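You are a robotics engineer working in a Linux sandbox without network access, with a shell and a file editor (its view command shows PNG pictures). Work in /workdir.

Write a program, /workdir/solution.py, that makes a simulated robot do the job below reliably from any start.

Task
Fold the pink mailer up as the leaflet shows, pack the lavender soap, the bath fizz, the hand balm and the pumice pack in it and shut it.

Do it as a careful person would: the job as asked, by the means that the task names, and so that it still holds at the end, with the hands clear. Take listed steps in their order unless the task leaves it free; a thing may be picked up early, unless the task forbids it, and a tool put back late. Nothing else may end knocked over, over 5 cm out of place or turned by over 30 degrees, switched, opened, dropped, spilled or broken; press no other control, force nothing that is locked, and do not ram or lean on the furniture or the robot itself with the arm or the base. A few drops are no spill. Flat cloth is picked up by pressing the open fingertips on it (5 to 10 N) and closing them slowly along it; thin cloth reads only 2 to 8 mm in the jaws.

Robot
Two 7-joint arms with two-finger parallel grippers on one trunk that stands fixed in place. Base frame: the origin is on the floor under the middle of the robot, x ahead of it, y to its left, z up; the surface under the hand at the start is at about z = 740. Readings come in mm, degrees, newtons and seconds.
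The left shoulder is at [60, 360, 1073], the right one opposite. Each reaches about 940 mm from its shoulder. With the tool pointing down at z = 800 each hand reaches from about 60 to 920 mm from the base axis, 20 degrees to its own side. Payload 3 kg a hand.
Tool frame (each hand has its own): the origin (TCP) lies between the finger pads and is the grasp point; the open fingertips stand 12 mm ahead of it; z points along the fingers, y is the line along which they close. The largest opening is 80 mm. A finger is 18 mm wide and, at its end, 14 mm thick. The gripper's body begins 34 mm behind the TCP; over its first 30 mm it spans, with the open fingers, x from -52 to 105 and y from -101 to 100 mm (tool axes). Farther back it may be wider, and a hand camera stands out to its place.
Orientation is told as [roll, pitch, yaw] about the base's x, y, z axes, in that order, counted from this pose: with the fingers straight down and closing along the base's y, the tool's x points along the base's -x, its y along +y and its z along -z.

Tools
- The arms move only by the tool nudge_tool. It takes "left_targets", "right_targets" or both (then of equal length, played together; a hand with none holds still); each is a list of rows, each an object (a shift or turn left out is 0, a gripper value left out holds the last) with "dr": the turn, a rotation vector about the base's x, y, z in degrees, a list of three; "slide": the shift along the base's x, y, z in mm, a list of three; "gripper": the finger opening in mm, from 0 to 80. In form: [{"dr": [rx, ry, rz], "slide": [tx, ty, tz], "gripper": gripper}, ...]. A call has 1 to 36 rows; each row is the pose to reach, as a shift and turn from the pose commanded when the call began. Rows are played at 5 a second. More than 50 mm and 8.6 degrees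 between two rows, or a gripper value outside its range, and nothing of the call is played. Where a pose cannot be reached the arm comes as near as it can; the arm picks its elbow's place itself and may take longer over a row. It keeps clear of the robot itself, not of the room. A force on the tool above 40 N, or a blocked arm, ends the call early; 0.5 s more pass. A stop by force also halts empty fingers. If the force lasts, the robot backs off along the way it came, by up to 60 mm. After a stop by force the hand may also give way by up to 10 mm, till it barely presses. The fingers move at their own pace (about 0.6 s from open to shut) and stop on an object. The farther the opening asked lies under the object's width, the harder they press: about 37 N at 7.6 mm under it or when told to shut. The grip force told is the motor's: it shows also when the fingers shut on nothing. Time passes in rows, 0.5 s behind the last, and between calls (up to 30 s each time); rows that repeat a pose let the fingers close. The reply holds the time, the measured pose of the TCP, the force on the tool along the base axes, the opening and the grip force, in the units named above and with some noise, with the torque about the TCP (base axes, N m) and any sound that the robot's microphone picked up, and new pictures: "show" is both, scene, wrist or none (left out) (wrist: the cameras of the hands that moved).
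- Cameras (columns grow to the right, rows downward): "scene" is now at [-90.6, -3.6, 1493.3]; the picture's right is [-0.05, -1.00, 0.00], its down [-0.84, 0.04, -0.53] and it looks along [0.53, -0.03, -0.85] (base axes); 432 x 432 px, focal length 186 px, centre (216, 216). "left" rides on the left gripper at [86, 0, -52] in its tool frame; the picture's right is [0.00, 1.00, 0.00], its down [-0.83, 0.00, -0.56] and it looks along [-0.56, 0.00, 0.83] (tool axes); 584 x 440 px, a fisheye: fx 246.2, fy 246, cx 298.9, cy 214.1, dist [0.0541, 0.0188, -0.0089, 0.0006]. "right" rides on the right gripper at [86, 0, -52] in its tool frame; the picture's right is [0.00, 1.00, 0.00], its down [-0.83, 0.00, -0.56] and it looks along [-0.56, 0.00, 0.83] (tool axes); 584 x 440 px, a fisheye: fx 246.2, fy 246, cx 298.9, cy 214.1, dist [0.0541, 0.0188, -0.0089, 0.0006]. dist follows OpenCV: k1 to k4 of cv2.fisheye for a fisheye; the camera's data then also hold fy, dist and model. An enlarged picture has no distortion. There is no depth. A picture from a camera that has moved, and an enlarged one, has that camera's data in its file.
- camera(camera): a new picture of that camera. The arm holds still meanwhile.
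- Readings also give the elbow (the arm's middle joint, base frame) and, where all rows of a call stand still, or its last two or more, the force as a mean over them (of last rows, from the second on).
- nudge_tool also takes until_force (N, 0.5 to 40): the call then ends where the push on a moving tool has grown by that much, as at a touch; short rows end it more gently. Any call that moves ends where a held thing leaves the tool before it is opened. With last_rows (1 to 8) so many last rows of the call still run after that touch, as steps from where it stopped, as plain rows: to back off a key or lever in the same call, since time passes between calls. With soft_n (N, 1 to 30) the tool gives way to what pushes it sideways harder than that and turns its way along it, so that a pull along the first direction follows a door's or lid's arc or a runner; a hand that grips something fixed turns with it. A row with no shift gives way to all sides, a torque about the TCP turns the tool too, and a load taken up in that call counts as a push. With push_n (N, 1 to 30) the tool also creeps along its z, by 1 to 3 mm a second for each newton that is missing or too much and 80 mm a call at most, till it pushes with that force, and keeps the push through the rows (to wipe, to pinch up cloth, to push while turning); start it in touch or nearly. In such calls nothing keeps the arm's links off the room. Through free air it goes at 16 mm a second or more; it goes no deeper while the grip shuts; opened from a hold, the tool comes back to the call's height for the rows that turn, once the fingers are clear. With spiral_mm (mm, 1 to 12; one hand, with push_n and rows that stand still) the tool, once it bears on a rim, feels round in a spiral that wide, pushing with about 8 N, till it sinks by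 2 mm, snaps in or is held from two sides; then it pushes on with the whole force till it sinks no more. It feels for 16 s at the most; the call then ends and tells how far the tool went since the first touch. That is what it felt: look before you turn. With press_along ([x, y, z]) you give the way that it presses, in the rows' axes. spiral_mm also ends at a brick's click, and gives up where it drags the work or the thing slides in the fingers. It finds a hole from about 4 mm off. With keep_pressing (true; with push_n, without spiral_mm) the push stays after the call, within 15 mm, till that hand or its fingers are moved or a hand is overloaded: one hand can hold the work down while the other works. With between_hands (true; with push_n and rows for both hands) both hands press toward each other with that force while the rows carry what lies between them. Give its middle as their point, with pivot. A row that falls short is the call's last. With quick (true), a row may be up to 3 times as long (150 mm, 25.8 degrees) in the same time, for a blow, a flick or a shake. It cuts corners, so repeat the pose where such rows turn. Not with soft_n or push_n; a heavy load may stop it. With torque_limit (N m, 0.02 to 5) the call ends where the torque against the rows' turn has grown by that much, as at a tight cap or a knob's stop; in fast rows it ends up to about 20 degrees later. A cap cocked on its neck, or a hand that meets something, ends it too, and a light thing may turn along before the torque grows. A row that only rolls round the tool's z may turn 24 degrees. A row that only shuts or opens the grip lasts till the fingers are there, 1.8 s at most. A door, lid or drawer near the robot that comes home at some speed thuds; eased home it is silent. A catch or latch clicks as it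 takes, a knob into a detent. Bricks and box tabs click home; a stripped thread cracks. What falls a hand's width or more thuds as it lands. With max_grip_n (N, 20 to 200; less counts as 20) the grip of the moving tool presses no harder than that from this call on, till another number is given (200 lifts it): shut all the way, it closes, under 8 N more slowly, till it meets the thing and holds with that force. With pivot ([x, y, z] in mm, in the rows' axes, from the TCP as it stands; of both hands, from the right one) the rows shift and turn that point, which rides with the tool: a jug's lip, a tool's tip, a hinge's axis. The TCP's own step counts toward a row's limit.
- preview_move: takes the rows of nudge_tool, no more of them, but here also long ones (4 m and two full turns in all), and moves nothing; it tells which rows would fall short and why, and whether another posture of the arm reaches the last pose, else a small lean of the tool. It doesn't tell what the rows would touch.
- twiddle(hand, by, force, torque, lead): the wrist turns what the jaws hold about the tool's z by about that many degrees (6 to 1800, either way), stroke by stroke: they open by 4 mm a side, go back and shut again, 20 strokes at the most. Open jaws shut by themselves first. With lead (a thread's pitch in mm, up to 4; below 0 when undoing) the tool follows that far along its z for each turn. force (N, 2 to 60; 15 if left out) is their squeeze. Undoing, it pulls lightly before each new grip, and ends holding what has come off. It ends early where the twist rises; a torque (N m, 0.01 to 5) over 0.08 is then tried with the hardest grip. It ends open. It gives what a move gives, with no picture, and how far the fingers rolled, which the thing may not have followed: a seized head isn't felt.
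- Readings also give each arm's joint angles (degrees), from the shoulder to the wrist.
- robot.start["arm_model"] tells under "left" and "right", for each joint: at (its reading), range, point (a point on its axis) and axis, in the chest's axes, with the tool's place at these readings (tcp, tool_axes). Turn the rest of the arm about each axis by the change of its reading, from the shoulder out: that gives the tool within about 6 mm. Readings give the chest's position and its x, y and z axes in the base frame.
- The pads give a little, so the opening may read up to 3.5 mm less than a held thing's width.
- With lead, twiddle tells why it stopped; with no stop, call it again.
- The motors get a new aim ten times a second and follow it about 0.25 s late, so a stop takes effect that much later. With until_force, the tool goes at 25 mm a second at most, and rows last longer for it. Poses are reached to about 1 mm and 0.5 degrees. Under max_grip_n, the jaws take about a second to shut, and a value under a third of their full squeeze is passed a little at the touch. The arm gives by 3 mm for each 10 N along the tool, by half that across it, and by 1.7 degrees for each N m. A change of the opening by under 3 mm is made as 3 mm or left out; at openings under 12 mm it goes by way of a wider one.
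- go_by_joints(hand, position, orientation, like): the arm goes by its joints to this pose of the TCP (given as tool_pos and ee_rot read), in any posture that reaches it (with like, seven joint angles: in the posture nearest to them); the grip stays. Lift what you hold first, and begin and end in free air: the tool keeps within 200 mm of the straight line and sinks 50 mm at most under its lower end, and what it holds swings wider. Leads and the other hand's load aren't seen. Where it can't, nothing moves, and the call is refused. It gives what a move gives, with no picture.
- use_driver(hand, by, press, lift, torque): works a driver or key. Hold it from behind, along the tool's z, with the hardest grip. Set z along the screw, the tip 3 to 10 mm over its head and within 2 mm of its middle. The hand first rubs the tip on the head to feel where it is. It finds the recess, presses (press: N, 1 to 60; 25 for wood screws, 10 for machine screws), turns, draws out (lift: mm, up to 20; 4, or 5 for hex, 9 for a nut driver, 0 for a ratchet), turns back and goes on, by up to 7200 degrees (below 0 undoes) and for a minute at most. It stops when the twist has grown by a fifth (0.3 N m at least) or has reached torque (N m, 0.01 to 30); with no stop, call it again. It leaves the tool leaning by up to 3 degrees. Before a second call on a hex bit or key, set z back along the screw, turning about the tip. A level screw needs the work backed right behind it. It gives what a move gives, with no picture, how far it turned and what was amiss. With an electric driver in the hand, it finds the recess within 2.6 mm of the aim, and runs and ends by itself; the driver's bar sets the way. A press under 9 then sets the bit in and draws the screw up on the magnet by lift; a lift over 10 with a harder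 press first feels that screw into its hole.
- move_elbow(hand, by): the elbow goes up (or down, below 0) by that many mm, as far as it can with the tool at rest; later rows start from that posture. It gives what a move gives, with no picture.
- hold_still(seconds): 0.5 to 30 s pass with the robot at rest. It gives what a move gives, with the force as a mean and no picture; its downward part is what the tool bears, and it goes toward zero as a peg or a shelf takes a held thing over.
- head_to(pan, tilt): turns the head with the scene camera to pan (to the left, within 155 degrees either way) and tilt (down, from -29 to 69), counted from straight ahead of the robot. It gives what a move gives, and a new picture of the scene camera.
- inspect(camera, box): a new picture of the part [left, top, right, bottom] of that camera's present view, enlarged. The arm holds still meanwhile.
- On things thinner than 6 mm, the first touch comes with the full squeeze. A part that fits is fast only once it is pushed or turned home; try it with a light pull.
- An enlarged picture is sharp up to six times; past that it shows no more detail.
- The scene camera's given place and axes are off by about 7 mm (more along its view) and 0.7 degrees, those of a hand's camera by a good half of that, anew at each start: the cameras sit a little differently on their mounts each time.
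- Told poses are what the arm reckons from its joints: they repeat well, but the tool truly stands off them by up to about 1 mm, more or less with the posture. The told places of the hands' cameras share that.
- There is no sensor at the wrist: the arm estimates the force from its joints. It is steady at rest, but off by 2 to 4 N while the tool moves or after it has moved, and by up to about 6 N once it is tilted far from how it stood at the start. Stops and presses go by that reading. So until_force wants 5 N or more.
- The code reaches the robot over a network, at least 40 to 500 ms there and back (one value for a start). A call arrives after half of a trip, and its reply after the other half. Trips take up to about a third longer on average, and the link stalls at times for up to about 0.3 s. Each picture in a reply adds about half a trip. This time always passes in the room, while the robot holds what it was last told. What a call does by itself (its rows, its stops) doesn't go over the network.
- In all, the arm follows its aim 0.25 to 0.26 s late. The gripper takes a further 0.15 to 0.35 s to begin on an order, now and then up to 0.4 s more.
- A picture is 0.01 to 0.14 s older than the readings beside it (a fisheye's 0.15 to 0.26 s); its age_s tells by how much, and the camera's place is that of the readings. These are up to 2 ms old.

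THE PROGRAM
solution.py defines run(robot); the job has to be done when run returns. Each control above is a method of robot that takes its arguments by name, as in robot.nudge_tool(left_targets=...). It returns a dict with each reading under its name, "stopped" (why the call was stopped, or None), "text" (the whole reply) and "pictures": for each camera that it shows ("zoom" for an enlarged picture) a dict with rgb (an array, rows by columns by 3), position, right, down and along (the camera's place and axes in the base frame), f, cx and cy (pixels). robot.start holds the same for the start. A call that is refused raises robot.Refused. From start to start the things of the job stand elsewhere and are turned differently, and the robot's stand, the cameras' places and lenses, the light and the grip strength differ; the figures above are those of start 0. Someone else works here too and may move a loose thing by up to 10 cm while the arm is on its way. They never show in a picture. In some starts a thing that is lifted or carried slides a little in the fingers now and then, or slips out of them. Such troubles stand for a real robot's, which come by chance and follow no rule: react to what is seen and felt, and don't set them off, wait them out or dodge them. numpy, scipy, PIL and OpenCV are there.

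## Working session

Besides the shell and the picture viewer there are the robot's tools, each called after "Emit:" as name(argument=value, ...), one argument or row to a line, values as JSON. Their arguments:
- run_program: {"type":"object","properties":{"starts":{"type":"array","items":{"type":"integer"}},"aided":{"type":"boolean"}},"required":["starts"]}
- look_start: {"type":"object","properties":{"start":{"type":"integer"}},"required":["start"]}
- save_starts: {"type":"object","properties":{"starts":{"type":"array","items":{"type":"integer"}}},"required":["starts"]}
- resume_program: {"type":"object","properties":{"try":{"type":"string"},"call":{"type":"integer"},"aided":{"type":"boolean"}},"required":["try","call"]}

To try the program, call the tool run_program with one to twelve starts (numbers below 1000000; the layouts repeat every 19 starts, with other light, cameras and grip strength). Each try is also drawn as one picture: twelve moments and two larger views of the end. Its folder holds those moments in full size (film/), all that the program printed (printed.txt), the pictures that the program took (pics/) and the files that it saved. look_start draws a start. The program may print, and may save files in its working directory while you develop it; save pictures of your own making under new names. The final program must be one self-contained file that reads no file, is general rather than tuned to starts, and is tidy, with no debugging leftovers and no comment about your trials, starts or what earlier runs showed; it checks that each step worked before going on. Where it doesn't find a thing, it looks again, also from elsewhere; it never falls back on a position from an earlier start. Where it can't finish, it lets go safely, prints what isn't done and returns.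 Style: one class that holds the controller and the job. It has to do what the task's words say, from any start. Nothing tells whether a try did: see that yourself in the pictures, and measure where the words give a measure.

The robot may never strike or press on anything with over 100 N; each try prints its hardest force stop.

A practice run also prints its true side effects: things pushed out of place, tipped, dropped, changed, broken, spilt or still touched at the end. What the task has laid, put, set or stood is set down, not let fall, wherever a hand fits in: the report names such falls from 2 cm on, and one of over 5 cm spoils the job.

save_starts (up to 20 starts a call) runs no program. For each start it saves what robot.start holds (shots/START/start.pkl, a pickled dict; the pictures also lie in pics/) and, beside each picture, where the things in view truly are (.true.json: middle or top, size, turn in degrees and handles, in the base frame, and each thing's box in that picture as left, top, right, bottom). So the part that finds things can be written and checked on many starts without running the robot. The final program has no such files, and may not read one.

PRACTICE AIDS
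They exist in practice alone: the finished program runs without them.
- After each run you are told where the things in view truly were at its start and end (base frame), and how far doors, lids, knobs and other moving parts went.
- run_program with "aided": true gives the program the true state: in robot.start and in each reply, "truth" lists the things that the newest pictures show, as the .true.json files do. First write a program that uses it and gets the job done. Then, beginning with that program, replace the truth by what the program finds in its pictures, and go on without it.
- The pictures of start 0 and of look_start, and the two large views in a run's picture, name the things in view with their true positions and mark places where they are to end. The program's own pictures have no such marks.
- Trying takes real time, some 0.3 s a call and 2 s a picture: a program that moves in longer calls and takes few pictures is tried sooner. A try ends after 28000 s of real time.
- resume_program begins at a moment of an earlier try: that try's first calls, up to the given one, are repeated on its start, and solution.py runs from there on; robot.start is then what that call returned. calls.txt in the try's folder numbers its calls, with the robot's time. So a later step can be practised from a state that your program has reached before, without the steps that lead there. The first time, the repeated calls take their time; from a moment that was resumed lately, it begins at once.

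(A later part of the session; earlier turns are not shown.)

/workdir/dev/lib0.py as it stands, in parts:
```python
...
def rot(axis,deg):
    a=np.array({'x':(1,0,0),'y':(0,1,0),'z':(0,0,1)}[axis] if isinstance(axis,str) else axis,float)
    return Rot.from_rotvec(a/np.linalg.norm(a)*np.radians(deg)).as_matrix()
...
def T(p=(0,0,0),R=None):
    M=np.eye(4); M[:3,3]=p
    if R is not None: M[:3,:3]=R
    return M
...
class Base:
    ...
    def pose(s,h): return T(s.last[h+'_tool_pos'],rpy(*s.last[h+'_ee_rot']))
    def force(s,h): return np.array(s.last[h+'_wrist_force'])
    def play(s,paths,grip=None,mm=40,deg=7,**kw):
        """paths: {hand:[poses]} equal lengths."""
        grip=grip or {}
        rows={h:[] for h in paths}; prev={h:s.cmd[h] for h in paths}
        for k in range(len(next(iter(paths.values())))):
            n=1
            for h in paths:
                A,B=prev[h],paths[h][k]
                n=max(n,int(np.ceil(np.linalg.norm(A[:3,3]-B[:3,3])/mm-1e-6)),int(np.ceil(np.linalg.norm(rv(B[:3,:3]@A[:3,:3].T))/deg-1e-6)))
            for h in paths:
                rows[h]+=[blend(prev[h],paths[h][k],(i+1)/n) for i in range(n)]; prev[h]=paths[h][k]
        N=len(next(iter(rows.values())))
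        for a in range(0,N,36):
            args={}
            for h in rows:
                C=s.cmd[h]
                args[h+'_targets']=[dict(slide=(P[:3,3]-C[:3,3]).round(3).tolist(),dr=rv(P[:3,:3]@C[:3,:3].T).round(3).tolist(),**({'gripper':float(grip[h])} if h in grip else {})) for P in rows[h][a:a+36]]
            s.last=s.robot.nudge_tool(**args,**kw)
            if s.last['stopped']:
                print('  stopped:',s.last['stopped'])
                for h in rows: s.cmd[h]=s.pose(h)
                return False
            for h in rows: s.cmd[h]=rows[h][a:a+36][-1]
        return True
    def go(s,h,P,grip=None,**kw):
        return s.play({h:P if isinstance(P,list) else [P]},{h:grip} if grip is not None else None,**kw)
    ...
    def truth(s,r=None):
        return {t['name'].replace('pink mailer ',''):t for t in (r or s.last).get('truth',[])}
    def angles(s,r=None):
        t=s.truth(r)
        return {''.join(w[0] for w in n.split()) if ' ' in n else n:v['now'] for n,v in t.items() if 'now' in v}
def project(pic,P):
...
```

View /workdir/pics/rect.png

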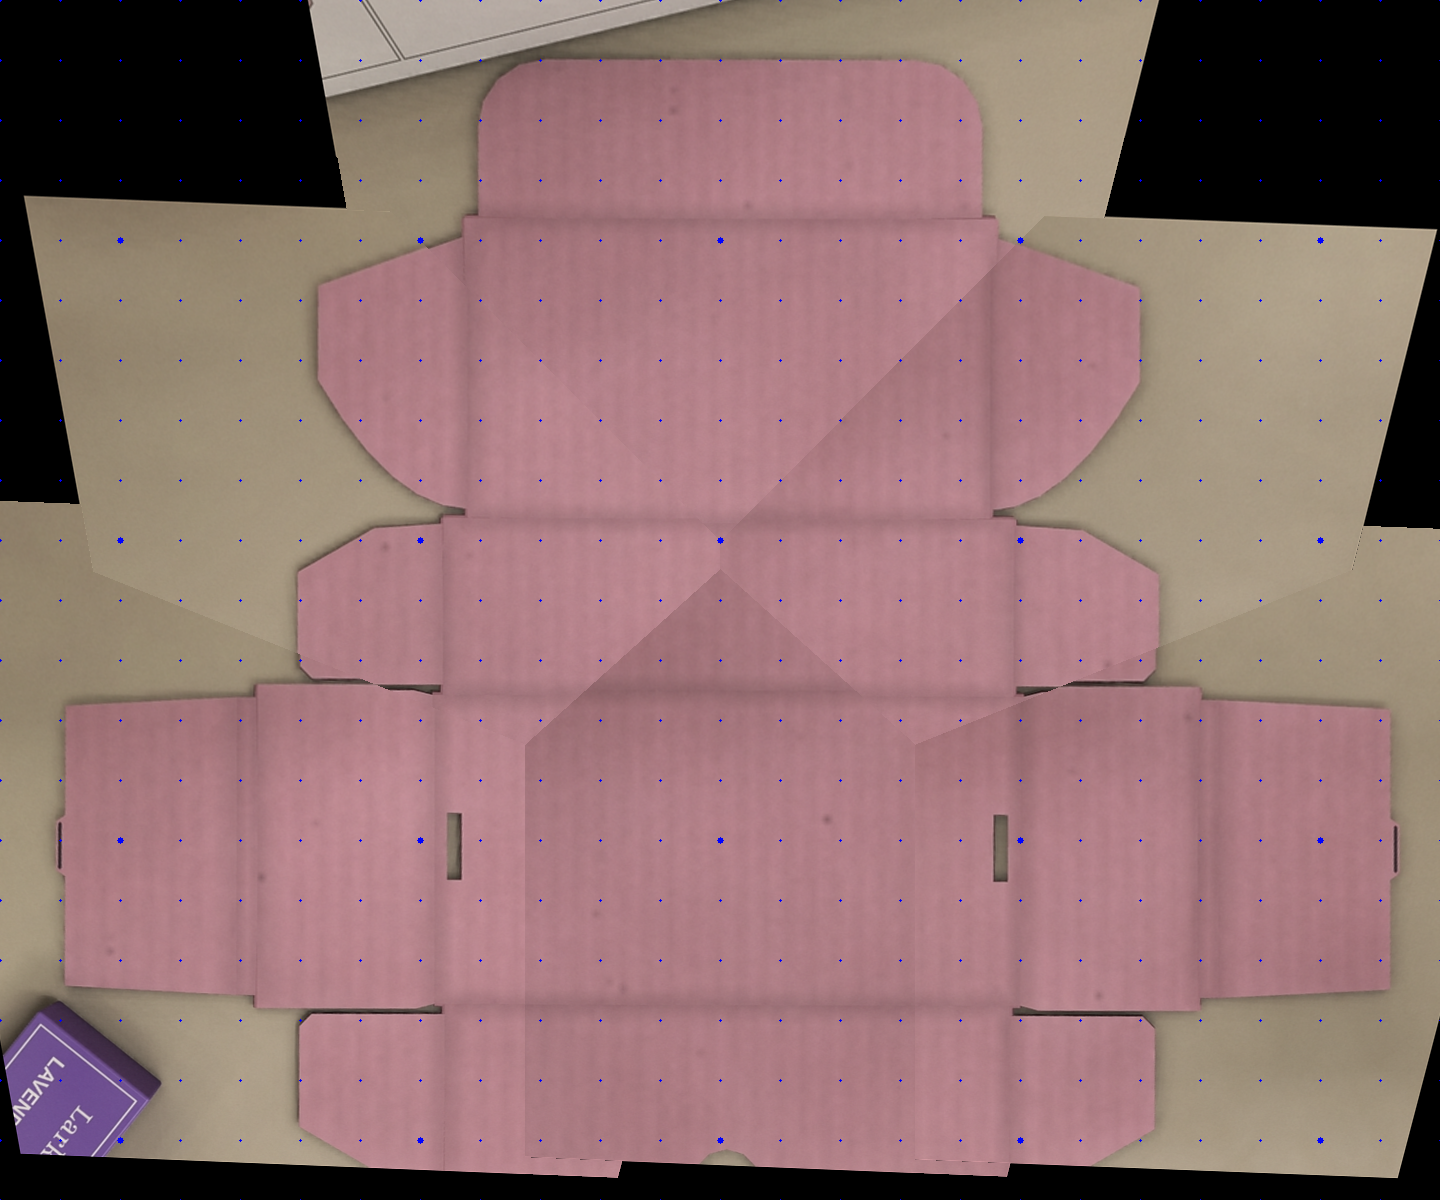

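View /workdir/pics/hands.png

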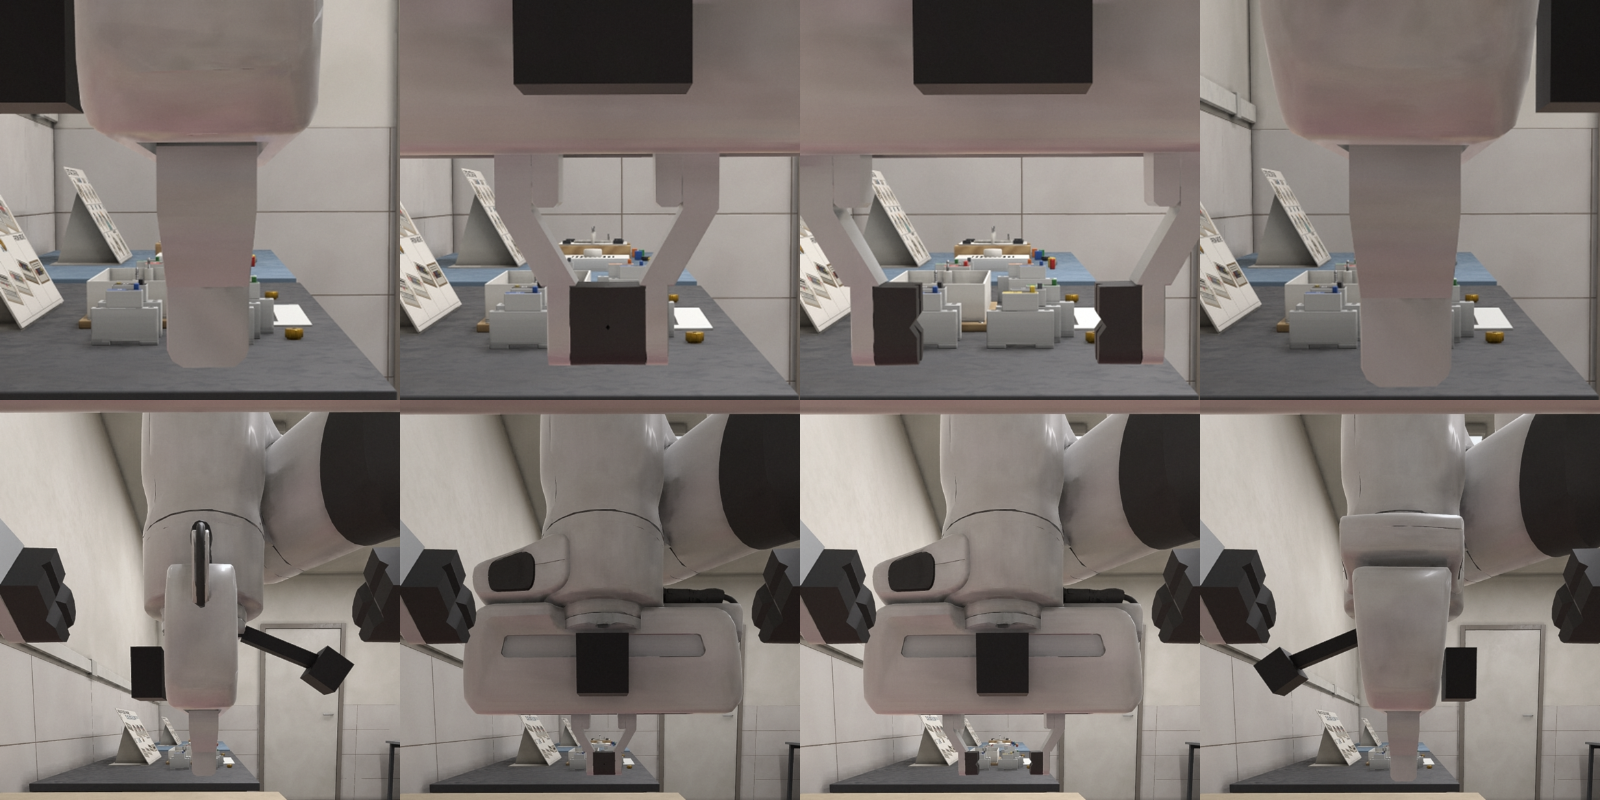

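```bash
cd /workdir; cat > dev/v2.py <<'E'
exec(open('dev/lib0.py').read())
out,B=pickle.load(open('runs/004_start11/geo.pkl','rb'))
ims=[]
for z,S,xr,zr in ((out[7],3,130,(-20,220)),(out[11],3,130,(-20,220))):
    xs=np.arange(-xr,xr,1/S); zs=np.arange(zr[1],zr[0],-1/S); X,Z=np.meshgrid(xs,zs)
    P=np.stack([499.7+X,X*0-60,900+Z],-1)
    uv=project(z,P).astype(np.float32)
    w=cv2.remap(z['rgb'],uv[...,0]-.5,uv[...,1]-.5,cv2.INTER_CUBIC)[...,::-1].copy()
    w=cv2.convertScaleAbs(w,alpha=1.4)
    for x in range(-120,121,20):
        for y in range(-20,221,20):
            cv2.circle(w,(int((x+xr)*S),int((zr[1]-y)*S)),3 if x%100==0 and y%100==0 else 1,(0,0,255),-1)
    ims.append(w)
print(out[7]['position'])
cv2.imwrite('pics/hands.png',np.hstack(ims))
E
python3 dev/v2.py; python3 -m pip list 2>/dev/null | head; python3 -c "import numba" ; which gcc g++ cc; python3 -c "import matplotlib"
```

```text
[494.1 211.  926.8]Traceback (most recent call last):
  File "<string>", line 1, in <module>
    import numba
ModuleNotFoundError: No module named 'numba'
which: no gcc in (/usr/local/sbin:/usr/local/bin:/usr/sbin:/usr/bin:/sbin:/bin)
which: no g++ in (/usr/local/sbin:/usr/local/bin:/usr/sbin:/usr/bin:/sbin:/bin)
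which: no cc in (/usr/local/sbin:/usr/local/bin:/usr/sbin:/usr/bin:/sbin:/bin)
Traceback (most recent call last):
  File "<string>", line 1, in <module>
    import matplotlib
ModuleNotFoundError: No module named 'matplotlib'
```

View /workdir/pics/hands.png

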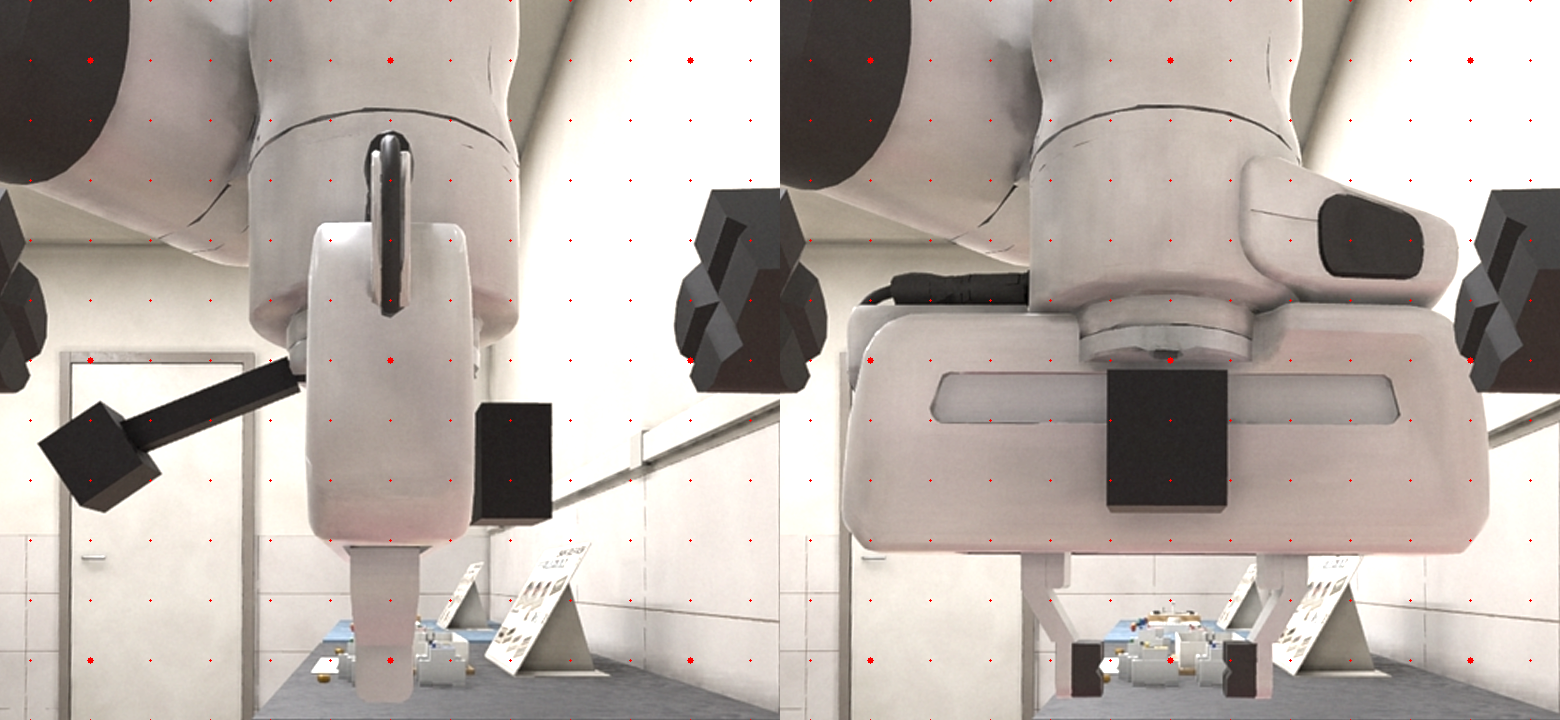

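```bash
cd /workdir; cat >> dev/lib0.py <<'E'
def unit(v): v=np.array(v,float); return v/np.linalg.norm(v)
def hand(tip,d=(0,0,-1),cam=(0,-1,0),off=(0,0,12)):
    z=unit(d); x=unit(np.array(cam,float)-z*(z@np.array(cam,float))); R=np.column_stack([x,np.cross(z,x),z])
    return T(np.array(tip,float)-R@np.array(off,float),R)
def sd(a): return np.sin(np.radians(a))
def cd(a): return np.cos(np.radians(a))
class Dev(Base):
    def frame(s):
        t=s.truth()['pink mailer']; s.B=T(t['centre'][:2]+[740],rot('z',t['yaw'])); return s.B
    def see(s,tag='',cam='scene',zoom=0,at=(0,0,30)):
        r=s.robot.camera(camera=cam); t=s.truth(r); m=t.get('pink mailer',{})
        print(tag,'t=%.0f'%r['time'],m.get('centre'),m.get('yaw'),m.get('tilt'),' '.join('%s=%.0f'%kv for kv in sorted(s.angles(r).items())))
        if zoom:
            c=(s.B@[*at,1])[:3]; pic=r['pictures'][cam]; uv=project(pic,c); k=np.linalg.norm(project(pic,c+zoom*np.array(pic['right']))-uv)
            s.robot.inspect(camera=cam,box=[int(uv[0]-k),int(uv[1]-k),int(uv[0]+k),int(uv[1]+k)])
    def loc(s,h): return np.linalg.inv(s.B)@s.pose(h)
    def st(s,tag,h):
        L=s.loc(h); print(tag,h,'tip',(L@[0,0,12,1])[:3].round(1),'F',(s.B[:3,:3].T@s.force(h)).round(1),'w',s.last[h+'_width'],' '.join('%s=%.0f'%kv for kv in sorted(s.angles().items()) if abs(kv[1])>.5))
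    def mv(s,h,P,grip=None,**kw):
        return s.go(h,[s.B@p for p in P] if isinstance(P,list) else s.B@P,grip,**kw)
E
cat > dev/e2.py <<'E'
def run(robot):
    b=Dev(robot); B=b.frame()
    dR=(-sd(20),0,-cd(20))
    b.play({'right':[B@hand((65,15,40),dR,(1,0,0))],'left':[B@hand((-60,-130,40))]},{'left':0,'right':0})
    b.see('a')
    b.mv('right',hand((65,15,-5),dR,(1,0,0)),until_force=10); print(b.last['text']); b.st('hold','right')
    b.mv('left',hand((-60,-130,-5)),until_force=5); b.st('touch','left')
    z0=(b.loc('left')@[0,0,12,1])[2]
    b.mv('left',hand((-60,-130,z0+0.8))); b.st('up','left')
    for y in (-121,-119,-118,-117):
        b.mv('left',[hand((-60,y,z0+0.8))]*3); b.st('in','left')
    b.st('hold','right')
    r=117-9-51.5
    for a in (5,10,20,30):
        b.mv('left',hand((-60,-51.5-9-r*cd(a),z0+.8+r*sd(a))),mm=2); b.st('arc','left')
        b.see(a)
    b.see('z',zoom=120)
    b.see('z',cam='left',zoom=60,at=(-60,-90,10))
E
cat dev/lib0.py dev/e2.py > solution.py
```

```text
(no output)
```

Emit:
run_program(
  starts=[11],
  aided=true,
)

```text
start 11: the program crashed; ended at 4 s after 2 calls; force stops 0; side effects: none; picture: runs/005_start11/film.png
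truly, at the start (base frame, mm): pink mailer middle [482.0, -4.0, 741.0], turned -88.0 degrees; lavender soap middle [384.0, 219.0, 749.0], turned 143.0 degrees; pink mailer inside top [486.0, -4.0, 743.0], turned -88.0 degrees; bath fizz middle [403.0, 371.0, 749.0], turned -88.0 degrees; hand balm middle [430.0, -338.0, 749.0], turned -157.0 degrees; pumice pack middle [571.0, -418.0, 749.0], turned -167.0 degrees; pink mailer right inner wall middle [488.0, -195.0, 741.0], turned to -0.0 degrees (shut 90.0, open 0.0); pink mailer right wall top middle [487.0, -164.0, 741.0], turned to -0.0 degrees (shut 90.0, open 0.0); pink mailer right outer wall middle [486.0, -132.0, 741.0], turned to -0.0 degrees (shut 90.0, open 0.0); pink mailer left inner wall middle [476.0, 187.0, 741.0], turned to -0.0 degrees (shut 90.0, open 0.0); pink mailer left wall top middle [477.0, 156.0, 741.0], turned to -0.0 degrees (shut 90.0, open 0.0); pink mailer right back ear middle [565.0, -119.0, 741.0], turned to 0.0 degrees (shut 90.0, open 0.0); pink mailer right front ear middle [407.0, -124.0, 741.0], turned to -0.0 degrees (shut 90.0, open 0.0); pink mailer left back ear middle [558.0, 116.0, 741.0], turned to 0.0 degrees (shut 90.0, open 0.0); pink mailer left outer wall middle [478.0, 123.0, 741.0], turned to -0.0 degrees (shut 90.0, open 0.0); pink mailer left lid wing middle [639.0, 109.0, 741.0], turned to 0.0 degrees (shut 90.0, open 0.0)
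truly, at the end (base frame, mm): pink mailer middle [482.0, -4.0, 741.0], turned -88.0 degrees; lavender soap middle [384.0, 219.0, 749.0], turned 143.0 degrees; pink mailer inside top [486.0, -4.0, 743.0], turned -88.0 degrees; bath fizz middle [403.0, 371.0, 749.0], turned -88.0 degrees; hand balm middle [430.0, -338.0, 749.0], turned -157.0 degrees; pumice pack middle [571.0, -418.0, 749.0], turned -167.0 degrees; pink mailer right outer wall middle [486.0, -132.0, 741.0], turned to -0.0 degrees (shut 90.0, open 0.0); pink mailer left front ear middle [400.0, 111.0, 741.0], turned to -0.0 degrees (shut 90.0, open 0.0); pink mailer front wall middle [402.0, -7.0, 741.0], turned to 0.0 degrees (shut 90.0, open 0.0); pink mailer right back ear middle [565.0, -119.0, 741.0], turned to 0.0 degrees (shut 90.0, open 0.0); pink mailer right wall top middle [487.0, -164.0, 741.0], turned to -0.0 degrees (shut 90.0, open 0.0); pink mailer back wall middle [563.0, -2.0, 741.0], turned to -0.0 degrees (shut 90.0, open 0.0); pink mailer right front ear middle [407.0, -124.0, 741.0], turned to -0.0 degrees (shut 90.0, open 0.0); pink mailer right inner wall middle [488.0, -195.0, 741.0], turned to -0.0 degrees (shut 90.0, open 0.0); pink mailer left outer wall middle [478.0, 123.0, 741.0], turned to -0.0 degrees (shut 90.0, open 0.0); pink mailer right lid wing middle [645.0, -107.0, 741.0], turned to 0.0 degrees (shut 90.0, open 0.0)
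truly, parts that move: pink mailer right inner wall turns from 90 (shut) to 0 (open) degrees: -0 at the start, -0 to -0 on the way, -0 at the end; pink mailer right wall top turns from 90 (shut) to 0 (open) degrees: -0 at the start, -0 to -0 on the way, -0 at the end; pink mailer right outer wall turns from 90 (shut) to 0 (open) degrees: -0 at the start, -0 to -0 on the way, -0 at the end; pink mailer left inner wall turns from 90 (shut) to 0 (open) degrees: -0 at the start, -0 to -0 on the way, -0 at the end; pink mailer left wall top turns from 90 (shut) to 0 (open) degrees: -0 at the start, -0 to -0 on the way, -0 at the end; pink mailer right back ear turns from 90 (shut) to 0 (open) degrees: 0 at the start, 0 to 0 on the way, 0 at the end; pink mailer right front ear turns from 90 (shut) to 0 (open) degrees: -0 at the start, -0 to -0 on the way, -0 at the end; pink mailer left back ear turns from 90 (shut) to 0 (open) degrees: 0 at the start, 0 to 0 on the way, 0 at the end
Traceback (most recent call last):
  File "solution.py", line 88, in run
    b.see('a')
    ~~~~~^^^^^
  File "solution.py", line 75, in see
    print(tag,'t=%.0f'%r['time'],m.get('centre'),m.get('yaw'),m.get('tilt'),' '.join('%s=%.0f'%kv for kv in sorted(s.angles(r).items())))
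                       ~^^^^^^^^
KeyError: 'time'
```

```bash
cd /workdir; sed -i "s/'t=%.0f'%r\['time'\]/'t=%.0f'%s.last['time']/" dev/lib0.py; cat dev/lib0.py dev/e2.py > solution.py
```

```text
(no output)
```

Emit:
run_program(
  starts=[11],
  aided=true,
)

```text
start 11: the program ran to its end; ended at 28 s after 21 calls; force stops 0; side effects: gift box is still touched; picture: runs/006_start11/film.png
truly, at the start (base frame, mm): pink mailer middle [482.0, -4.0, 741.0], turned -88.0 degrees; lavender soap middle [384.0, 219.0, 749.0], turned 143.0 degrees; pink mailer inside top [486.0, -4.0, 743.0], turned -88.0 degrees; bath fizz middle [403.0, 371.0, 749.0], turned -88.0 degrees; hand balm middle [430.0, -338.0, 749.0], turned -157.0 degrees; pumice pack middle [571.0, -418.0, 749.0], turned -167.0 degrees; pink mailer right inner wall middle [488.0, -195.0, 741.0], turned to -0.0 degrees (shut 90.0, open 0.0); pink mailer right wall top middle [487.0, -164.0, 741.0], turned to -0.0 degrees (shut 90.0, open 0.0); pink mailer right outer wall middle [486.0, -132.0, 741.0], turned to -0.0 degrees (shut 90.0, open 0.0); pink mailer left inner wall middle [476.0, 187.0, 741.0], turned to -0.0 degrees (shut 90.0, open 0.0); pink mailer left wall top middle [477.0, 156.0, 741.0], turned to -0.0 degrees (shut 90.0, open 0.0); pink mailer right back ear middle [565.0, -119.0, 741.0], turned to 0.0 degrees (shut 90.0, open 0.0); pink mailer right front ear middle [407.0, -124.0, 741.0], turned to -0.0 degrees (shut 90.0, open 0.0); pink mailer left back ear middle [558.0, 116.0, 741.0], turned to 0.0 degrees (shut 90.0, open 0.0); pink mailer left outer wall middle [478.0, 123.0, 741.0], turned to -0.0 degrees (shut 90.0, open 0.0); pink mailer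 left lid wing middle [639.0, 109.0, 741.0], turned to 0.0 degrees (shut 90.0, open 0.0)
truly, at the end (base frame, mm): pink mailer middle [483.0, -4.0, 741.0], turned -88.0 degrees; lavender soap middle [384.0, 219.0, 749.0], turned 143.0 degrees; pink mailer inside top [487.0, -4.0, 743.0], turned -88.0 degrees; bath fizz middle [403.0, 371.0, 749.0], turned -88.0 degrees; hand balm middle [430.0, -338.0, 749.0], turned -157.0 degrees; pumice pack middle [571.0, -418.0, 749.0], turned -167.0 degrees; pink mailer right outer wall middle [487.0, -131.0, 742.0], turned to 0.0 degrees (shut 90.0, open 0.0); pink mailer left front ear middle [400.0, 111.0, 742.0], turned to 0.0 degrees (shut 90.0, open 0.0); pink mailer front wall middle [403.0, -6.0, 742.0], turned to 0.0 degrees (shut 90.0, open 0.0); pink mailer right back ear middle [566.0, -119.0, 742.0], turned to 0.0 degrees (shut 90.0, open 0.0); pink mailer right wall top middle [488.0, -164.0, 742.0], turned to -0.0 degrees (shut 90.0, open 0.0); pink mailer back wall middle [564.0, -1.0, 741.0], turned to -0.0 degrees (shut 90.0, open 0.0); pink mailer right front ear middle [408.0, -124.0, 742.0], turned to 0.0 degrees (shut 90.0, open 0.0); pink mailer right inner wall middle [489.0, -195.0, 742.0], turned to -0.0 degrees (shut 90.0, open 0.0); pink mailer left outer wall middle [479.0, 124.0, 742.0], turned to 0.0 degrees (shut 90.0, open 0.0); pink mailer right lid wing middle [646.0, -107.0, 742.0], turned to 0.0 degrees (shut 90.0, open 0.0)
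truly, parts that move: pink mailer right inner wall turns from 90 (shut) to 0 (open) degrees: -0 at the start, -0 to -0 on the way, -0 at the end; pink mailer right wall top turns from 90 (shut) to 0 (open) degrees: -0 at the start, -0 to -0 on the way, -0 at the end; pink mailer right outer wall turns from 90 (shut) to 0 (open) degrees: -0 at the start, -0 to -0 on the way, 0 at the end; pink mailer left inner wall turns from 90 (shut) to 0 (open) degrees: -0 at the start, -0 to -0 on the way, -0 at the end; pink mailer left wall top turns from 90 (shut) to 0 (open) degrees: -0 at the start, -0 to -0 on the way, -0 at the end; pink mailer right back ear turns from 90 (shut) to 0 (open) degrees: 0 at the start, 0 to 0 on the way, 0 at the end; pink mailer right front ear turns from 90 (shut) to 0 (open) degrees: -0 at the start, -0 to -0 on the way, 0 at the end; pink mailer left back ear turns from 90 (shut) to 0 (open) degrees: 0 at the start, 0 to 0 on the way, 0 at the end
the commanded pose now lies on the row's line, as far along as the tool got
time: 6.7
left_tool_pos: [350.1, 51.7, 792.3]
left_ee_rot: [-0.2, 0.2, 1.8]
left_wrist_force: [-0.1, -1.4, 0.9]
left_wrist_torque: [0.16, 0.02, -0.08]
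left_width: 0.0
left_gripper_force: 20.6
left_joint angles: [28.7, 16.8, 14.5, 150.2, -16.3, 13.9, 60.2]
left_elbow: [197.0, 261.1, 1352.1]
right_tool_pos: [499.0, -72.9, 757.4]
right_ee_rot: [0.1, -19.9, 91.9]
right_wrist_force: [-0.4, -1.6, 3.0]
right_wrist_torque: [0.04, 0.12, -0.05]
right_width: 0.0
right_gripper_force: 20.7
right_joint angles: [7.4, 33.9, 24.8, 133.0, 32.8, 8.2, -96.8]
right_elbow: [291.9, -294.9, 1294.0]
right joints allow a turn about the tool's z of: [240.0, -190.0]
chest position: [0.2, -0.0, 1073.1]
chest axes: [[1.0, 0.0, 0.0001], [0.0, 1.0, 0.0], [-0.0001, 0.0, 1.0]]
head pan, tilt: [-3.2, 54.2]
stopped in row 2 (right hand): the force on the tool changed by as much as was asked; the commanded pose now lies on the row's line, as far along as the tool got
hold right tip [65.4 14.6  6.1] F [ 1.6 -0.5  3. ] w 0.0 
  stopped: stopped in row 2 (left hand): the force on the tool changed by as much as was asked; the commanded pose now lies on the row's line, as far along as the tool got
touch left tip [ -60.4 -129.4    0.5] F [1.3 0.1 0.4] w 0.0 
up left tip [ -59.7 -130.9    1.4] F [-0.3 -0.2  1.7] w 0.0 
in left tip [ -60.2 -121.8    1.1] F [ 0.2 -0.8  1.7] w 0.0 
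in left tip [ -59.6 -119.3    1.2] F [ 0.3 -0.   0.2] w 0.0 
in left tip [ -59.5 -118.2    0.9] F [0.5 0.2 0.5] w 0.0 
in left tip [ -59.5 -117.4    1.1] F [1.9 0.1 0.3] w 0.0 
hold right tip [65.4 14.7  6.1] F [0.3 0.3 1.2] w 0.0 
arc left tip [ -59.6 -117.3    5.6] F [ 1.1 -0.8  0.4] w 0.0 
5 t=18 [483.0, -4.0, 741.0] -88.0 0 bw=-0 fw=-0 lfe=0 low=0 rbe=0 rfe=0 riw=-0 rlw=0 row=0 rwt=-0
arc left tip [ -59.5 -116.4   11.2] F [-0.2  0.3  1.1] w 0.0 
10 t=20 [483.0, -4.0, 741.0] -88.0 0 bw=-0 fw=0 lfe=0 low=0 rbe=0 rfe=0 riw=-0 rlw=0 row=0 rwt=-0
arc left tip [ -59.6 -114.1   20.6] F [ 1.7 -0.7  0.3] w 0.0 
20 t=22 [483.0, -4.0, 741.0] -88.0 0 bw=-0 fw=0 lfe=0 low=0 rbe=0 rfe=0 riw=-0 rlw=0 row=0 rwt=-0
arc left tip [ -60.1 -110.1   29.5] F [ 0.4 -0.2  1.2] w 0.0 
30 t=25 [483.0, -4.0, 741.0] -88.0 0 bw=-0 fw=0 lfe=0 low=0 rbe=0 rfe=0 riw=-0 rlw=0 row=0 rwt=-0
z t=25 [483.0, -4.0, 741.0] -88.0 0 bw=-0 fw=0 lfe=0 low=0 rbe=0 rfe=0 riw=-0 rlw=0 row=0 rwt=-0
z t=25 [483.0, -4.0, 741.0] -88.0 0 bw=-0 fw=0 lfe=0 low=0 rbe=0 rfe=0 riw=-0 rlw=0 row=0 rwt=-0
```

```bash
cd /workdir; python3 - <<'E'
s=open('dev/lib0.py').read()
s=s.replace("""            if s.last['stopped']:
                print('  stopped:',s.last['stopped'])
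""","""            note=[l for l in s.last['text'].split('\\n') if l.split(':')[0] not in s.last or 'sound' in l]
            if note and not 'as was asked' in note[0]: print('  note:',' | '.join(note)[:300])
            if s.last['stopped'] or any('commanded pose' in l for l in note):
""")
s=s.replace("""    def mv(s""","""    def tip(s,h,off=(0,0,12)): return (s.loc(h)@[*off,1])[:3]
    def lc(s,h): return np.linalg.inv(s.B)@s.cmd[h]
    def sh(s,h,d,grip=None,**kw): return s.mv(h,T(d)@s.lc(h),grip,**kw)
    def press(s,h,n=4,down=40):
        s.sh(h,(0,0,-down),until_force=6); z=s.tip(h)[2]
        if n: s.sh(h,(0,0,-n))
        return z
    def mv(s""")
open('dev/lib0.py','w').write(s)
E
cat > dev/e2.py <<'E'
def run(robot):
    b=Dev(robot); B=b.frame()
    dR=(-sd(20),0,-cd(20))
    b.play({'right':[B@hand((75,15,30),dR,(1,0,0))],'left':[B@hand((-80,-130,30))]},{'left':0,'right':0})
    b.press('right',5); b.st('hold','right')
    for pre in (2,4):
        b.see('a'); b.frame()
        b.mv('left',hand((-80,-128,15)))
        z0=b.press('left',0); b.st('touch','left')
        y=-119+pre
        b.mv('left',[hand((-80,-128,z0+0.3)),hand((-80,y,z0+.3))]+[hand((-80,y,z0+.3))]*2,mm=4); b.st('in','left')
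        r=-y-9-51.5
        for a in (5,15,30):
            b.mv('left',hand((-80,-51.5-9-r*cd(a),z0+.3+r*sd(a))),mm=2); b.st('arc','left')
            b.see(a)
        if b.angles(robot.camera(camera='scene')).get('fw',0)>10: break
    b.see('z',zoom=120)
    b.see('z',cam='left',zoom=60,at=(-80,-90,10))
E
cat dev/lib0.py dev/e2.py > solution.py
```

```text
(no output)
```

Emit:
run_program(
  starts=[11],
  aided=true,
)

```text
start 11: the program ran to its end; ended at 36 s after 29 calls; force stops 1, the hardest at 40 N; side effects: gift box is still touched; picture: runs/007_start11/film.png
truly, at the start (base frame, mm): pink mailer middle [482.0, -4.0, 741.0], turned -88.0 degrees; lavender soap middle [384.0, 219.0, 749.0], turned 143.0 degrees; pink mailer inside top [486.0, -4.0, 743.0], turned -88.0 degrees; bath fizz middle [403.0, 371.0, 749.0], turned -88.0 degrees; hand balm middle [430.0, -338.0, 749.0], turned -157.0 degrees; pumice pack middle [571.0, -418.0, 749.0], turned -167.0 degrees; pink mailer right inner wall middle [488.0, -195.0, 741.0], turned to -0.0 degrees (shut 90.0, open 0.0); pink mailer right wall top middle [487.0, -164.0, 741.0], turned to -0.0 degrees (shut 90.0, open 0.0); pink mailer right outer wall middle [486.0, -132.0, 741.0], turned to -0.0 degrees (shut 90.0, open 0.0); pink mailer left inner wall middle [476.0, 187.0, 741.0], turned to -0.0 degrees (shut 90.0, open 0.0); pink mailer left wall top middle [477.0, 156.0, 741.0], turned to -0.0 degrees (shut 90.0, open 0.0); pink mailer right back ear middle [565.0, -119.0, 741.0], turned to 0.0 degrees (shut 90.0, open 0.0); pink mailer right front ear middle [407.0, -124.0, 741.0], turned to -0.0 degrees (shut 90.0, open 0.0); pink mailer left back ear middle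 [558.0, 116.0, 741.0], turned to 0.0 degrees (shut 90.0, open 0.0); pink mailer left outer wall middle [478.0, 123.0, 741.0], turned to -0.0 degrees (shut 90.0, open 0.0); pink mailer left lid wing middle [639.0, 109.0, 741.0], turned to 0.0 degrees (shut 90.0, open 0.0)
truly, at the end (base frame, mm): pink mailer middle [487.0, -4.0, 741.0], turned -89.0 degrees; lavender soap middle [384.0, 219.0, 749.0], turned 143.0 degrees; pink mailer inside top [491.0, -4.0, 743.0], turned -89.0 degrees; bath fizz middle [403.0, 371.0, 749.0], turned -88.0 degrees; hand balm middle [430.0, -338.0, 749.0], turned -157.0 degrees; pumice pack middle [571.0, -418.0, 749.0], turned -167.0 degrees; pink mailer right outer wall middle [489.0, -132.0, 742.0], turned to 0.0 degrees (shut 90.0, open 0.0); pink mailer left front ear middle [405.0, 112.0, 742.0], turned to 0.0 degrees (shut 90.0, open 0.0); pink mailer right back ear middle [568.0, -120.0, 742.0], turned to 0.0 degrees (shut 90.0, open 0.0); pink mailer right wall top middle [490.0, -164.0, 742.0], turned to -0.0 degrees (shut 90.0, open 0.0); pink mailer front wall middle [406.0, -6.0, 742.0], turned to 0.0 degrees (shut 90.0, open 0.0); pink mailer right front ear middle [410.0, -123.0, 742.0], turned to 0.0 degrees (shut 90.0, open 0.0); pink mailer back wall middle [567.0, -2.0, 741.0], turned to -0.0 degrees (shut 90.0, open 0.0); pink mailer right inner wall middle [491.0, -195.0, 742.0], turned to -0.0 degrees (shut 90.0, open 0.0); pink mailer left outer wall middle [484.0, 123.0, 742.0], turned to 0.0 degrees (shut 90.0, open 0.0); pink mailer left wall top middle [483.0, 156.0, 742.0], turned to -0.0 degrees (shut 90.0, open 0.0)
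truly, parts that move: pink mailer right inner wall turns from 90 (shut) to 0 (open) degrees: -0 at the start, -0 to -0 on the way, -0 at the end; pink mailer right wall top turns from 90 (shut) to 0 (open) degrees: -0 at the start, -0 to -0 on the way, -0 at the end; pink mailer right outer wall turns from 90 (shut) to 0 (open) degrees: -0 at the start, -0 to -0 on the way, 0 at the end; pink mailer left inner wall turns from 90 (shut) to 0 (open) degrees: -0 at the start, -0 to -0 on the way, -0 at the end; pink mailer left wall top turns from 90 (shut) to 0 (open) degrees: -0 at the start, -0 to -0 on the way, -0 at the end; pink mailer right back ear turns from 90 (shut) to 0 (open) degrees: 0 at the start, 0 to 0 on the way, 0 at the end; pink mailer right front ear turns from 90 (shut) to 0 (open) degrees: -0 at the start, -0 to -0 on the way, 0 at the end; pink mailer left back ear turns from 90 (shut) to 0 (open) degrees: 0 at the start, 0 to 0 on the way, 0 at the end
hold right tip [75.2 15.2  5.8] F [ 0.1 -2.3 12.6] w 0.0 
a t=7 [482.0, -4.0, 741.0] -88.0 0 bw=-0 fw=0 lfe=0 low=0 rbe=0 rfe=0 riw=-0 rlw=0 row=0 rwt=-0
touch left tip [ -79.8 -128.5    0.4] F [-0.1  1.   1.7] w 4.8 
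in left tip [ -79.8 -116.1    0.7] F [-0.7 -1.3 -0.2] w 0.0 
arc left tip [ -79.9 -116.1    5.2] F [1.7 0.1 0.4] w 0.0 
5 t=14 [484.0, -4.0, 741.0] -88.0 0 bw=-0 fw=0 lfe=0 low=0 lwt=-0 rbe=0 rfe=0 riw=-0 row=0 rwt=-0
arc left tip [ -79.8 -114.5   15.4] F [1.1 0.2 0.8] w 0.0 
15 t=16 [484.0, -4.0, 741.0] -88.0 0 bw=-0 fw=0 lfe=0 low=0 lwt=-0 rbe=0 rfe=0 riw=-0 row=0 rwt=-0
arc left tip [ -79.9 -109.2   28.6] F [-0.3 -1.   1.5] w 0.0 
30 t=19 [484.0, -4.0, 741.0] -88.0 0 bw=-0 fw=0 lfe=0 low=0 lwt=-0 rbe=0 rfe=0 riw=-0 row=0 rwt=-0
a t=19 [484.0, -4.0, 741.0] -88.0 0 bw=-0 fw=0 lfe=0 low=0 lwt=-0 rbe=0 rfe=0 riw=-0 row=0 rwt=-0
touch left tip [ -79.8 -127.9    0.5] F [ 1.2 -2.3  2.8] w 0.0 
in left tip [ -80.1 -114.9    0.5] F [ 1.3 -0.7  0.9] w 0.0 
arc left tip [ -79.9 -114.1    5.7] F [-0.3 -0.2  1.4] w 0.0 
5 t=27 [486.0, -4.0, 741.0] -89.0 0 bw=-0 fw=-0 lfe=0 low=0 lwt=-0 rbe=0 rfe=0 riw=-0 row=0 rwt=-0
arc left tip [ -80.2 -113.    14.3] F [1.7 0.1 1.3] w 0.0 
15 t=30 [487.0, -4.0, 741.0] -89.0 0 bw=-0 fw=0 lfe=0 low=0 lwt=-0 rbe=0 rfe=0 riw=-0 row=0 rwt=-0
arc left tip [ -79.8 -107.3   28.1] F [-0.3 -0.1  1. ] w 0.0 
30 t=33 [487.0, -4.0, 741.0] -89.0 0 bw=-0 fw=0 lfe=0 low=0 lwt=-0 rbe=0 rfe=0 riw=-0 row=0 rwt=-0
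z t=33 [487.0, -4.0, 741.0] -89.0 0 bw=-0 fw=0 lfe=0 low=0 lwt=-0 rbe=0 rfe=0 riw=-0 row=0 rwt=-0
z t=33 [487.0, -4.0, 741.0] -89.0 0 bw=-0 fw=0 lfe=0 low=0 lwt=-0 rbe=0 rfe=0 riw=-0 row=0 rwt=-0
```

```bash
cd /workdir; python3 - <<'E'
s=open('dev/lib0.py').read()
s=s.replace("s.sh(h,(0,0,-down),until_force=6)","s.sh(h,(0,0,-down),until_force=6,mm=1.5)").replace("n=4,down=40","n=4,down=20")
open('dev/lib0.py','w').write(s)
E
cat > dev/e2.py <<'E'
def run(robot):
    b=Dev(robot); B=b.frame()
    dR=(0,-sd(20),-cd(20))
    b.play({'right':[B@hand((0,42,60),dR,(0,1,0))],'left':[B@hand((-30,-160,100))]},{'left':0,'right':80})
    b.mv('right',hand((0,42,12),dR,(0,1,0)))
    b.press('right',6); b.st('hold','right')
    X=-25
    for pre in (1.5,3.5):
        b.see('a'); b.frame()
        b.mv('left',hand((X,-128,7)))
        z0=b.press('left',0); b.st('touch','left')
        y=-119+pre
        b.mv('left',[hand((X,-128,z0+0.3)),hand((X,y,z0+.3))]+[hand((X,y,z0+.3))]*2,mm=4); b.st('in','left')
        r=-y-9-51.5
        for a in (5,15,30):
            b.mv('left',hand((X,-51.5-9-r*cd(a),z0+.3+r*sd(a))),mm=2); b.st('arc','left')
            b.see(a)
        if b.angles(robot.camera(camera='scene')).get('fw',0)>10: break
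    b.see('z',zoom=120)
    b.see('z',cam='left',zoom=60,at=(X,-90,10))
E
cat dev/lib0.py dev/e2.py > solution.py
```

```text
(no output)
```

Emit:
run_program(
  starts=[11],
  aided=true,
)

```text
start 11: the program ran to its end; ended at 44 s after 31 calls; force stops 1, the hardest at 40 N; side effects: none; picture: runs/008_start11/film.png
truly, at the start (base frame, mm): pink mailer middle [482.0, -4.0, 741.0], turned -88.0 degrees; lavender soap middle [384.0, 219.0, 749.0], turned 143.0 degrees; pink mailer inside top [486.0, -4.0, 743.0], turned -88.0 degrees; bath fizz middle [403.0, 371.0, 749.0], turned -88.0 degrees; hand balm middle [430.0, -338.0, 749.0], turned -157.0 degrees; pumice pack middle [571.0, -418.0, 749.0], turned -167.0 degrees; pink mailer right inner wall middle [488.0, -195.0, 741.0], turned to -0.0 degrees (shut 90.0, open 0.0); pink mailer right wall top middle [487.0, -164.0, 741.0], turned to -0.0 degrees (shut 90.0, open 0.0); pink mailer right outer wall middle [486.0, -132.0, 741.0], turned to -0.0 degrees (shut 90.0, open 0.0); pink mailer left inner wall middle [476.0, 187.0, 741.0], turned to -0.0 degrees (shut 90.0, open 0.0); pink mailer left wall top middle [477.0, 156.0, 741.0], turned to -0.0 degrees (shut 90.0, open 0.0); pink mailer right back ear middle [565.0, -119.0, 741.0], turned to 0.0 degrees (shut 90.0, open 0.0); pink mailer right front ear middle [407.0, -124.0, 741.0], turned to -0.0 degrees (shut 90.0, open 0.0); pink mailer left back ear middle [558.0, 116.0, 741.0], turned to 0.0 degrees (shut 90.0, open 0.0); pink mailer left outer wall middle [478.0, 123.0, 741.0], turned to -0.0 degrees (shut 90.0, open 0.0); pink mailer left lid wing middle [639.0, 109.0, 741.0], turned to 0.0 degrees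 (shut 90.0, open 0.0)
truly, at the end (base frame, mm): pink mailer middle [481.0, -5.0, 742.0], turned -88.0 degrees; lavender soap middle [384.0, 219.0, 749.0], turned 143.0 degrees; pink mailer inside top [485.0, -5.0, 743.0], turned -88.0 degrees; bath fizz middle [403.0, 371.0, 749.0], turned -88.0 degrees; hand balm middle [430.0, -338.0, 749.0], turned -157.0 degrees; pumice pack middle [571.0, -418.0, 749.0], turned -167.0 degrees; pink mailer front wall middle [401.0, -8.0, 742.0], turned to -0.0 degrees (shut 90.0, open 0.0); pink mailer left front ear middle [398.0, 110.0, 742.0], turned to 0.0 degrees (shut 90.0, open 0.0); pink mailer right outer wall middle [486.0, -132.0, 742.0], turned to 0.0 degrees (shut 90.0, open 0.0); pink mailer right back ear middle [565.0, -119.0, 742.0], turned to 0.0 degrees (shut 90.0, open 0.0); pink mailer right wall top middle [487.0, -164.0, 742.0], turned to 0.0 degrees (shut 90.0, open 0.0); pink mailer right front ear middle [407.0, -125.0, 742.0], turned to 0.0 degrees (shut 90.0, open 0.0); pink mailer left outer wall middle [477.0, 123.0, 742.0], turned to 0.0 degrees (shut 90.0, open 0.0); pink mailer back wall middle [562.0, -2.0, 742.0], turned to -0.0 degrees (shut 90.0, open 0.0); pink mailer right inner wall middle [488.0, -196.0, 742.0], turned to -0.0 degrees (shut 90.0, open 0.0); pink mailer left wall top middle [475.0, 155.0, 742.0], turned to -0.0 degrees (shut 90.0, open 0.0)
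truly, parts that move: pink mailer right inner wall turns from 90 (shut) to 0 (open) degrees: -0 at the start, -0 to -0 on the way, -0 at the end; pink mailer right wall top turns from 90 (shut) to 0 (open) degrees: -0 at the start, -0 to -0 on the way, 0 at the end; pink mailer right outer wall turns from 90 (shut) to 0 (open) degrees: -0 at the start, -0 to -0 on the way, 0 at the end; pink mailer left inner wall turns from 90 (shut) to 0 (open) degrees: -0 at the start, -0 to -0 on the way, -0 at the end; pink mailer left wall top turns from 90 (shut) to 0 (open) degrees: -0 at the start, -0 to -0 on the way, -0 at the end; pink mailer right back ear turns from 90 (shut) to 0 (open) degrees: 0 at the start, 0 to 0 on the way, 0 at the end; pink mailer right front ear turns from 90 (shut) to 0 (open) degrees: -0 at the start, -0 to -0 on the way, 0 at the end; pink mailer left back ear turns from 90 (shut) to 0 (open) degrees: 0 at the start, 0 to 0 on the way, 0 at the end
hold right tip [ 81.8  26.8 114.2] F [0.5 1.4 0. ] w 80.1 
a t=9 [482.0, -4.0, 741.0] -88.0 0 bw=-0 fw=0 lfe=-0 lid=-0 rbe=0 rfe=-0 riw=-0 rlw=0 row=-0 rwt=-0
touch left tip [-108.5  -76.7  165.1] F [2.  0.1 0.8] w 0.0 
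in left tip [-108.3  -76.8  185.2] F [ 0.9  0.7 -0.1] w 0.0 
arc left tip [-108.3  -76.8  185.2] F [ 0.9  0.5 -0.1] w 0.0 
5 t=18 [482.0, -4.0, 741.0] -88.0 0 bw=-0 fw=0 lfe=-0 lid=-0 rbe=0 rfe=-0 riw=-0 rlw=0 row=-0 rwt=-0
arc left tip [-108.3  -76.8  185.2] F [0.8 0.7 0. ] w 0.0 
15 t=20 [482.0, -4.0, 741.0] -88.0 0 bw=-0 fw=0 lfe=-0 lid=-0 rbe=0 rfe=-0 riw=-0 rlw=0 row=-0 rwt=-0
arc left tip [-108.3  -76.8  185.2] F [0.7 0.6 0.1] w 0.0 
30 t=22 [482.0, -4.0, 741.0] -88.0 0 bw=-0 fw=0 lfe=-0 lid=-0 rbe=0 rfe=-0 riw=-0 rlw=0 row=-0 rwt=-0
a t=22 [482.0, -4.0, 741.0] -88.0 0 bw=-0 fw=0 lfe=-0 lid=-0 rbe=0 rfe=-0 riw=-0 rlw=0 row=-0 rwt=-0
touch left tip [-109.   -95.     3.4] F [-0.3  1.4  0.7] w 0.0 
in left tip [ -25.5 -115.2    3.6] F [ 0.9 -1.   0.8] w 0.0 
arc left tip [ -25.7 -115.4    8. ] F [ 1.1  0.2 -0.1] w 0.0 
5 t=35 [481.0, -5.0, 742.0] -88.0 0 bw=-0 fw=-0 lfe=0 low=0 lwt=-0 rbe=0 rfe=0 riw=-0 row=0 rwt=0
arc left tip [ -25.  -113.7   17.7] F [-0.1 -0.9  0.3] w 0.0 
15 t=38 [481.0, -5.0, 742.0] -88.0 0 bw=-0 fw=-0 lfe=0 low=0 lwt=-0 rbe=0 rfe=0 riw=-0 row=0 rwt=0
arc left tip [ -24.8 -108.1   30.7] F [ 0.2 -0.2  0.4] w 0.0 
30 t=40 [481.0, -5.0, 742.0] -88.0 0 bw=-0 fw=-0 lfe=0 low=0 lwt=-0 rbe=0 rfe=0 riw=-0 row=0 rwt=0
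z t=40 [481.0, -5.0, 742.0] -88.0 0 bw=-0 fw=-0 lfe=0 low=0 lwt=-0 rbe=0 rfe=0 riw=-0 row=0 rwt=0
z t=40 [481.0, -5.0, 742.0] -88.0 0 bw=-0 fw=-0 lfe=0 low=0 lwt=-0 rbe=0 rfe=0 riw=-0 row=0 rwt=0
```

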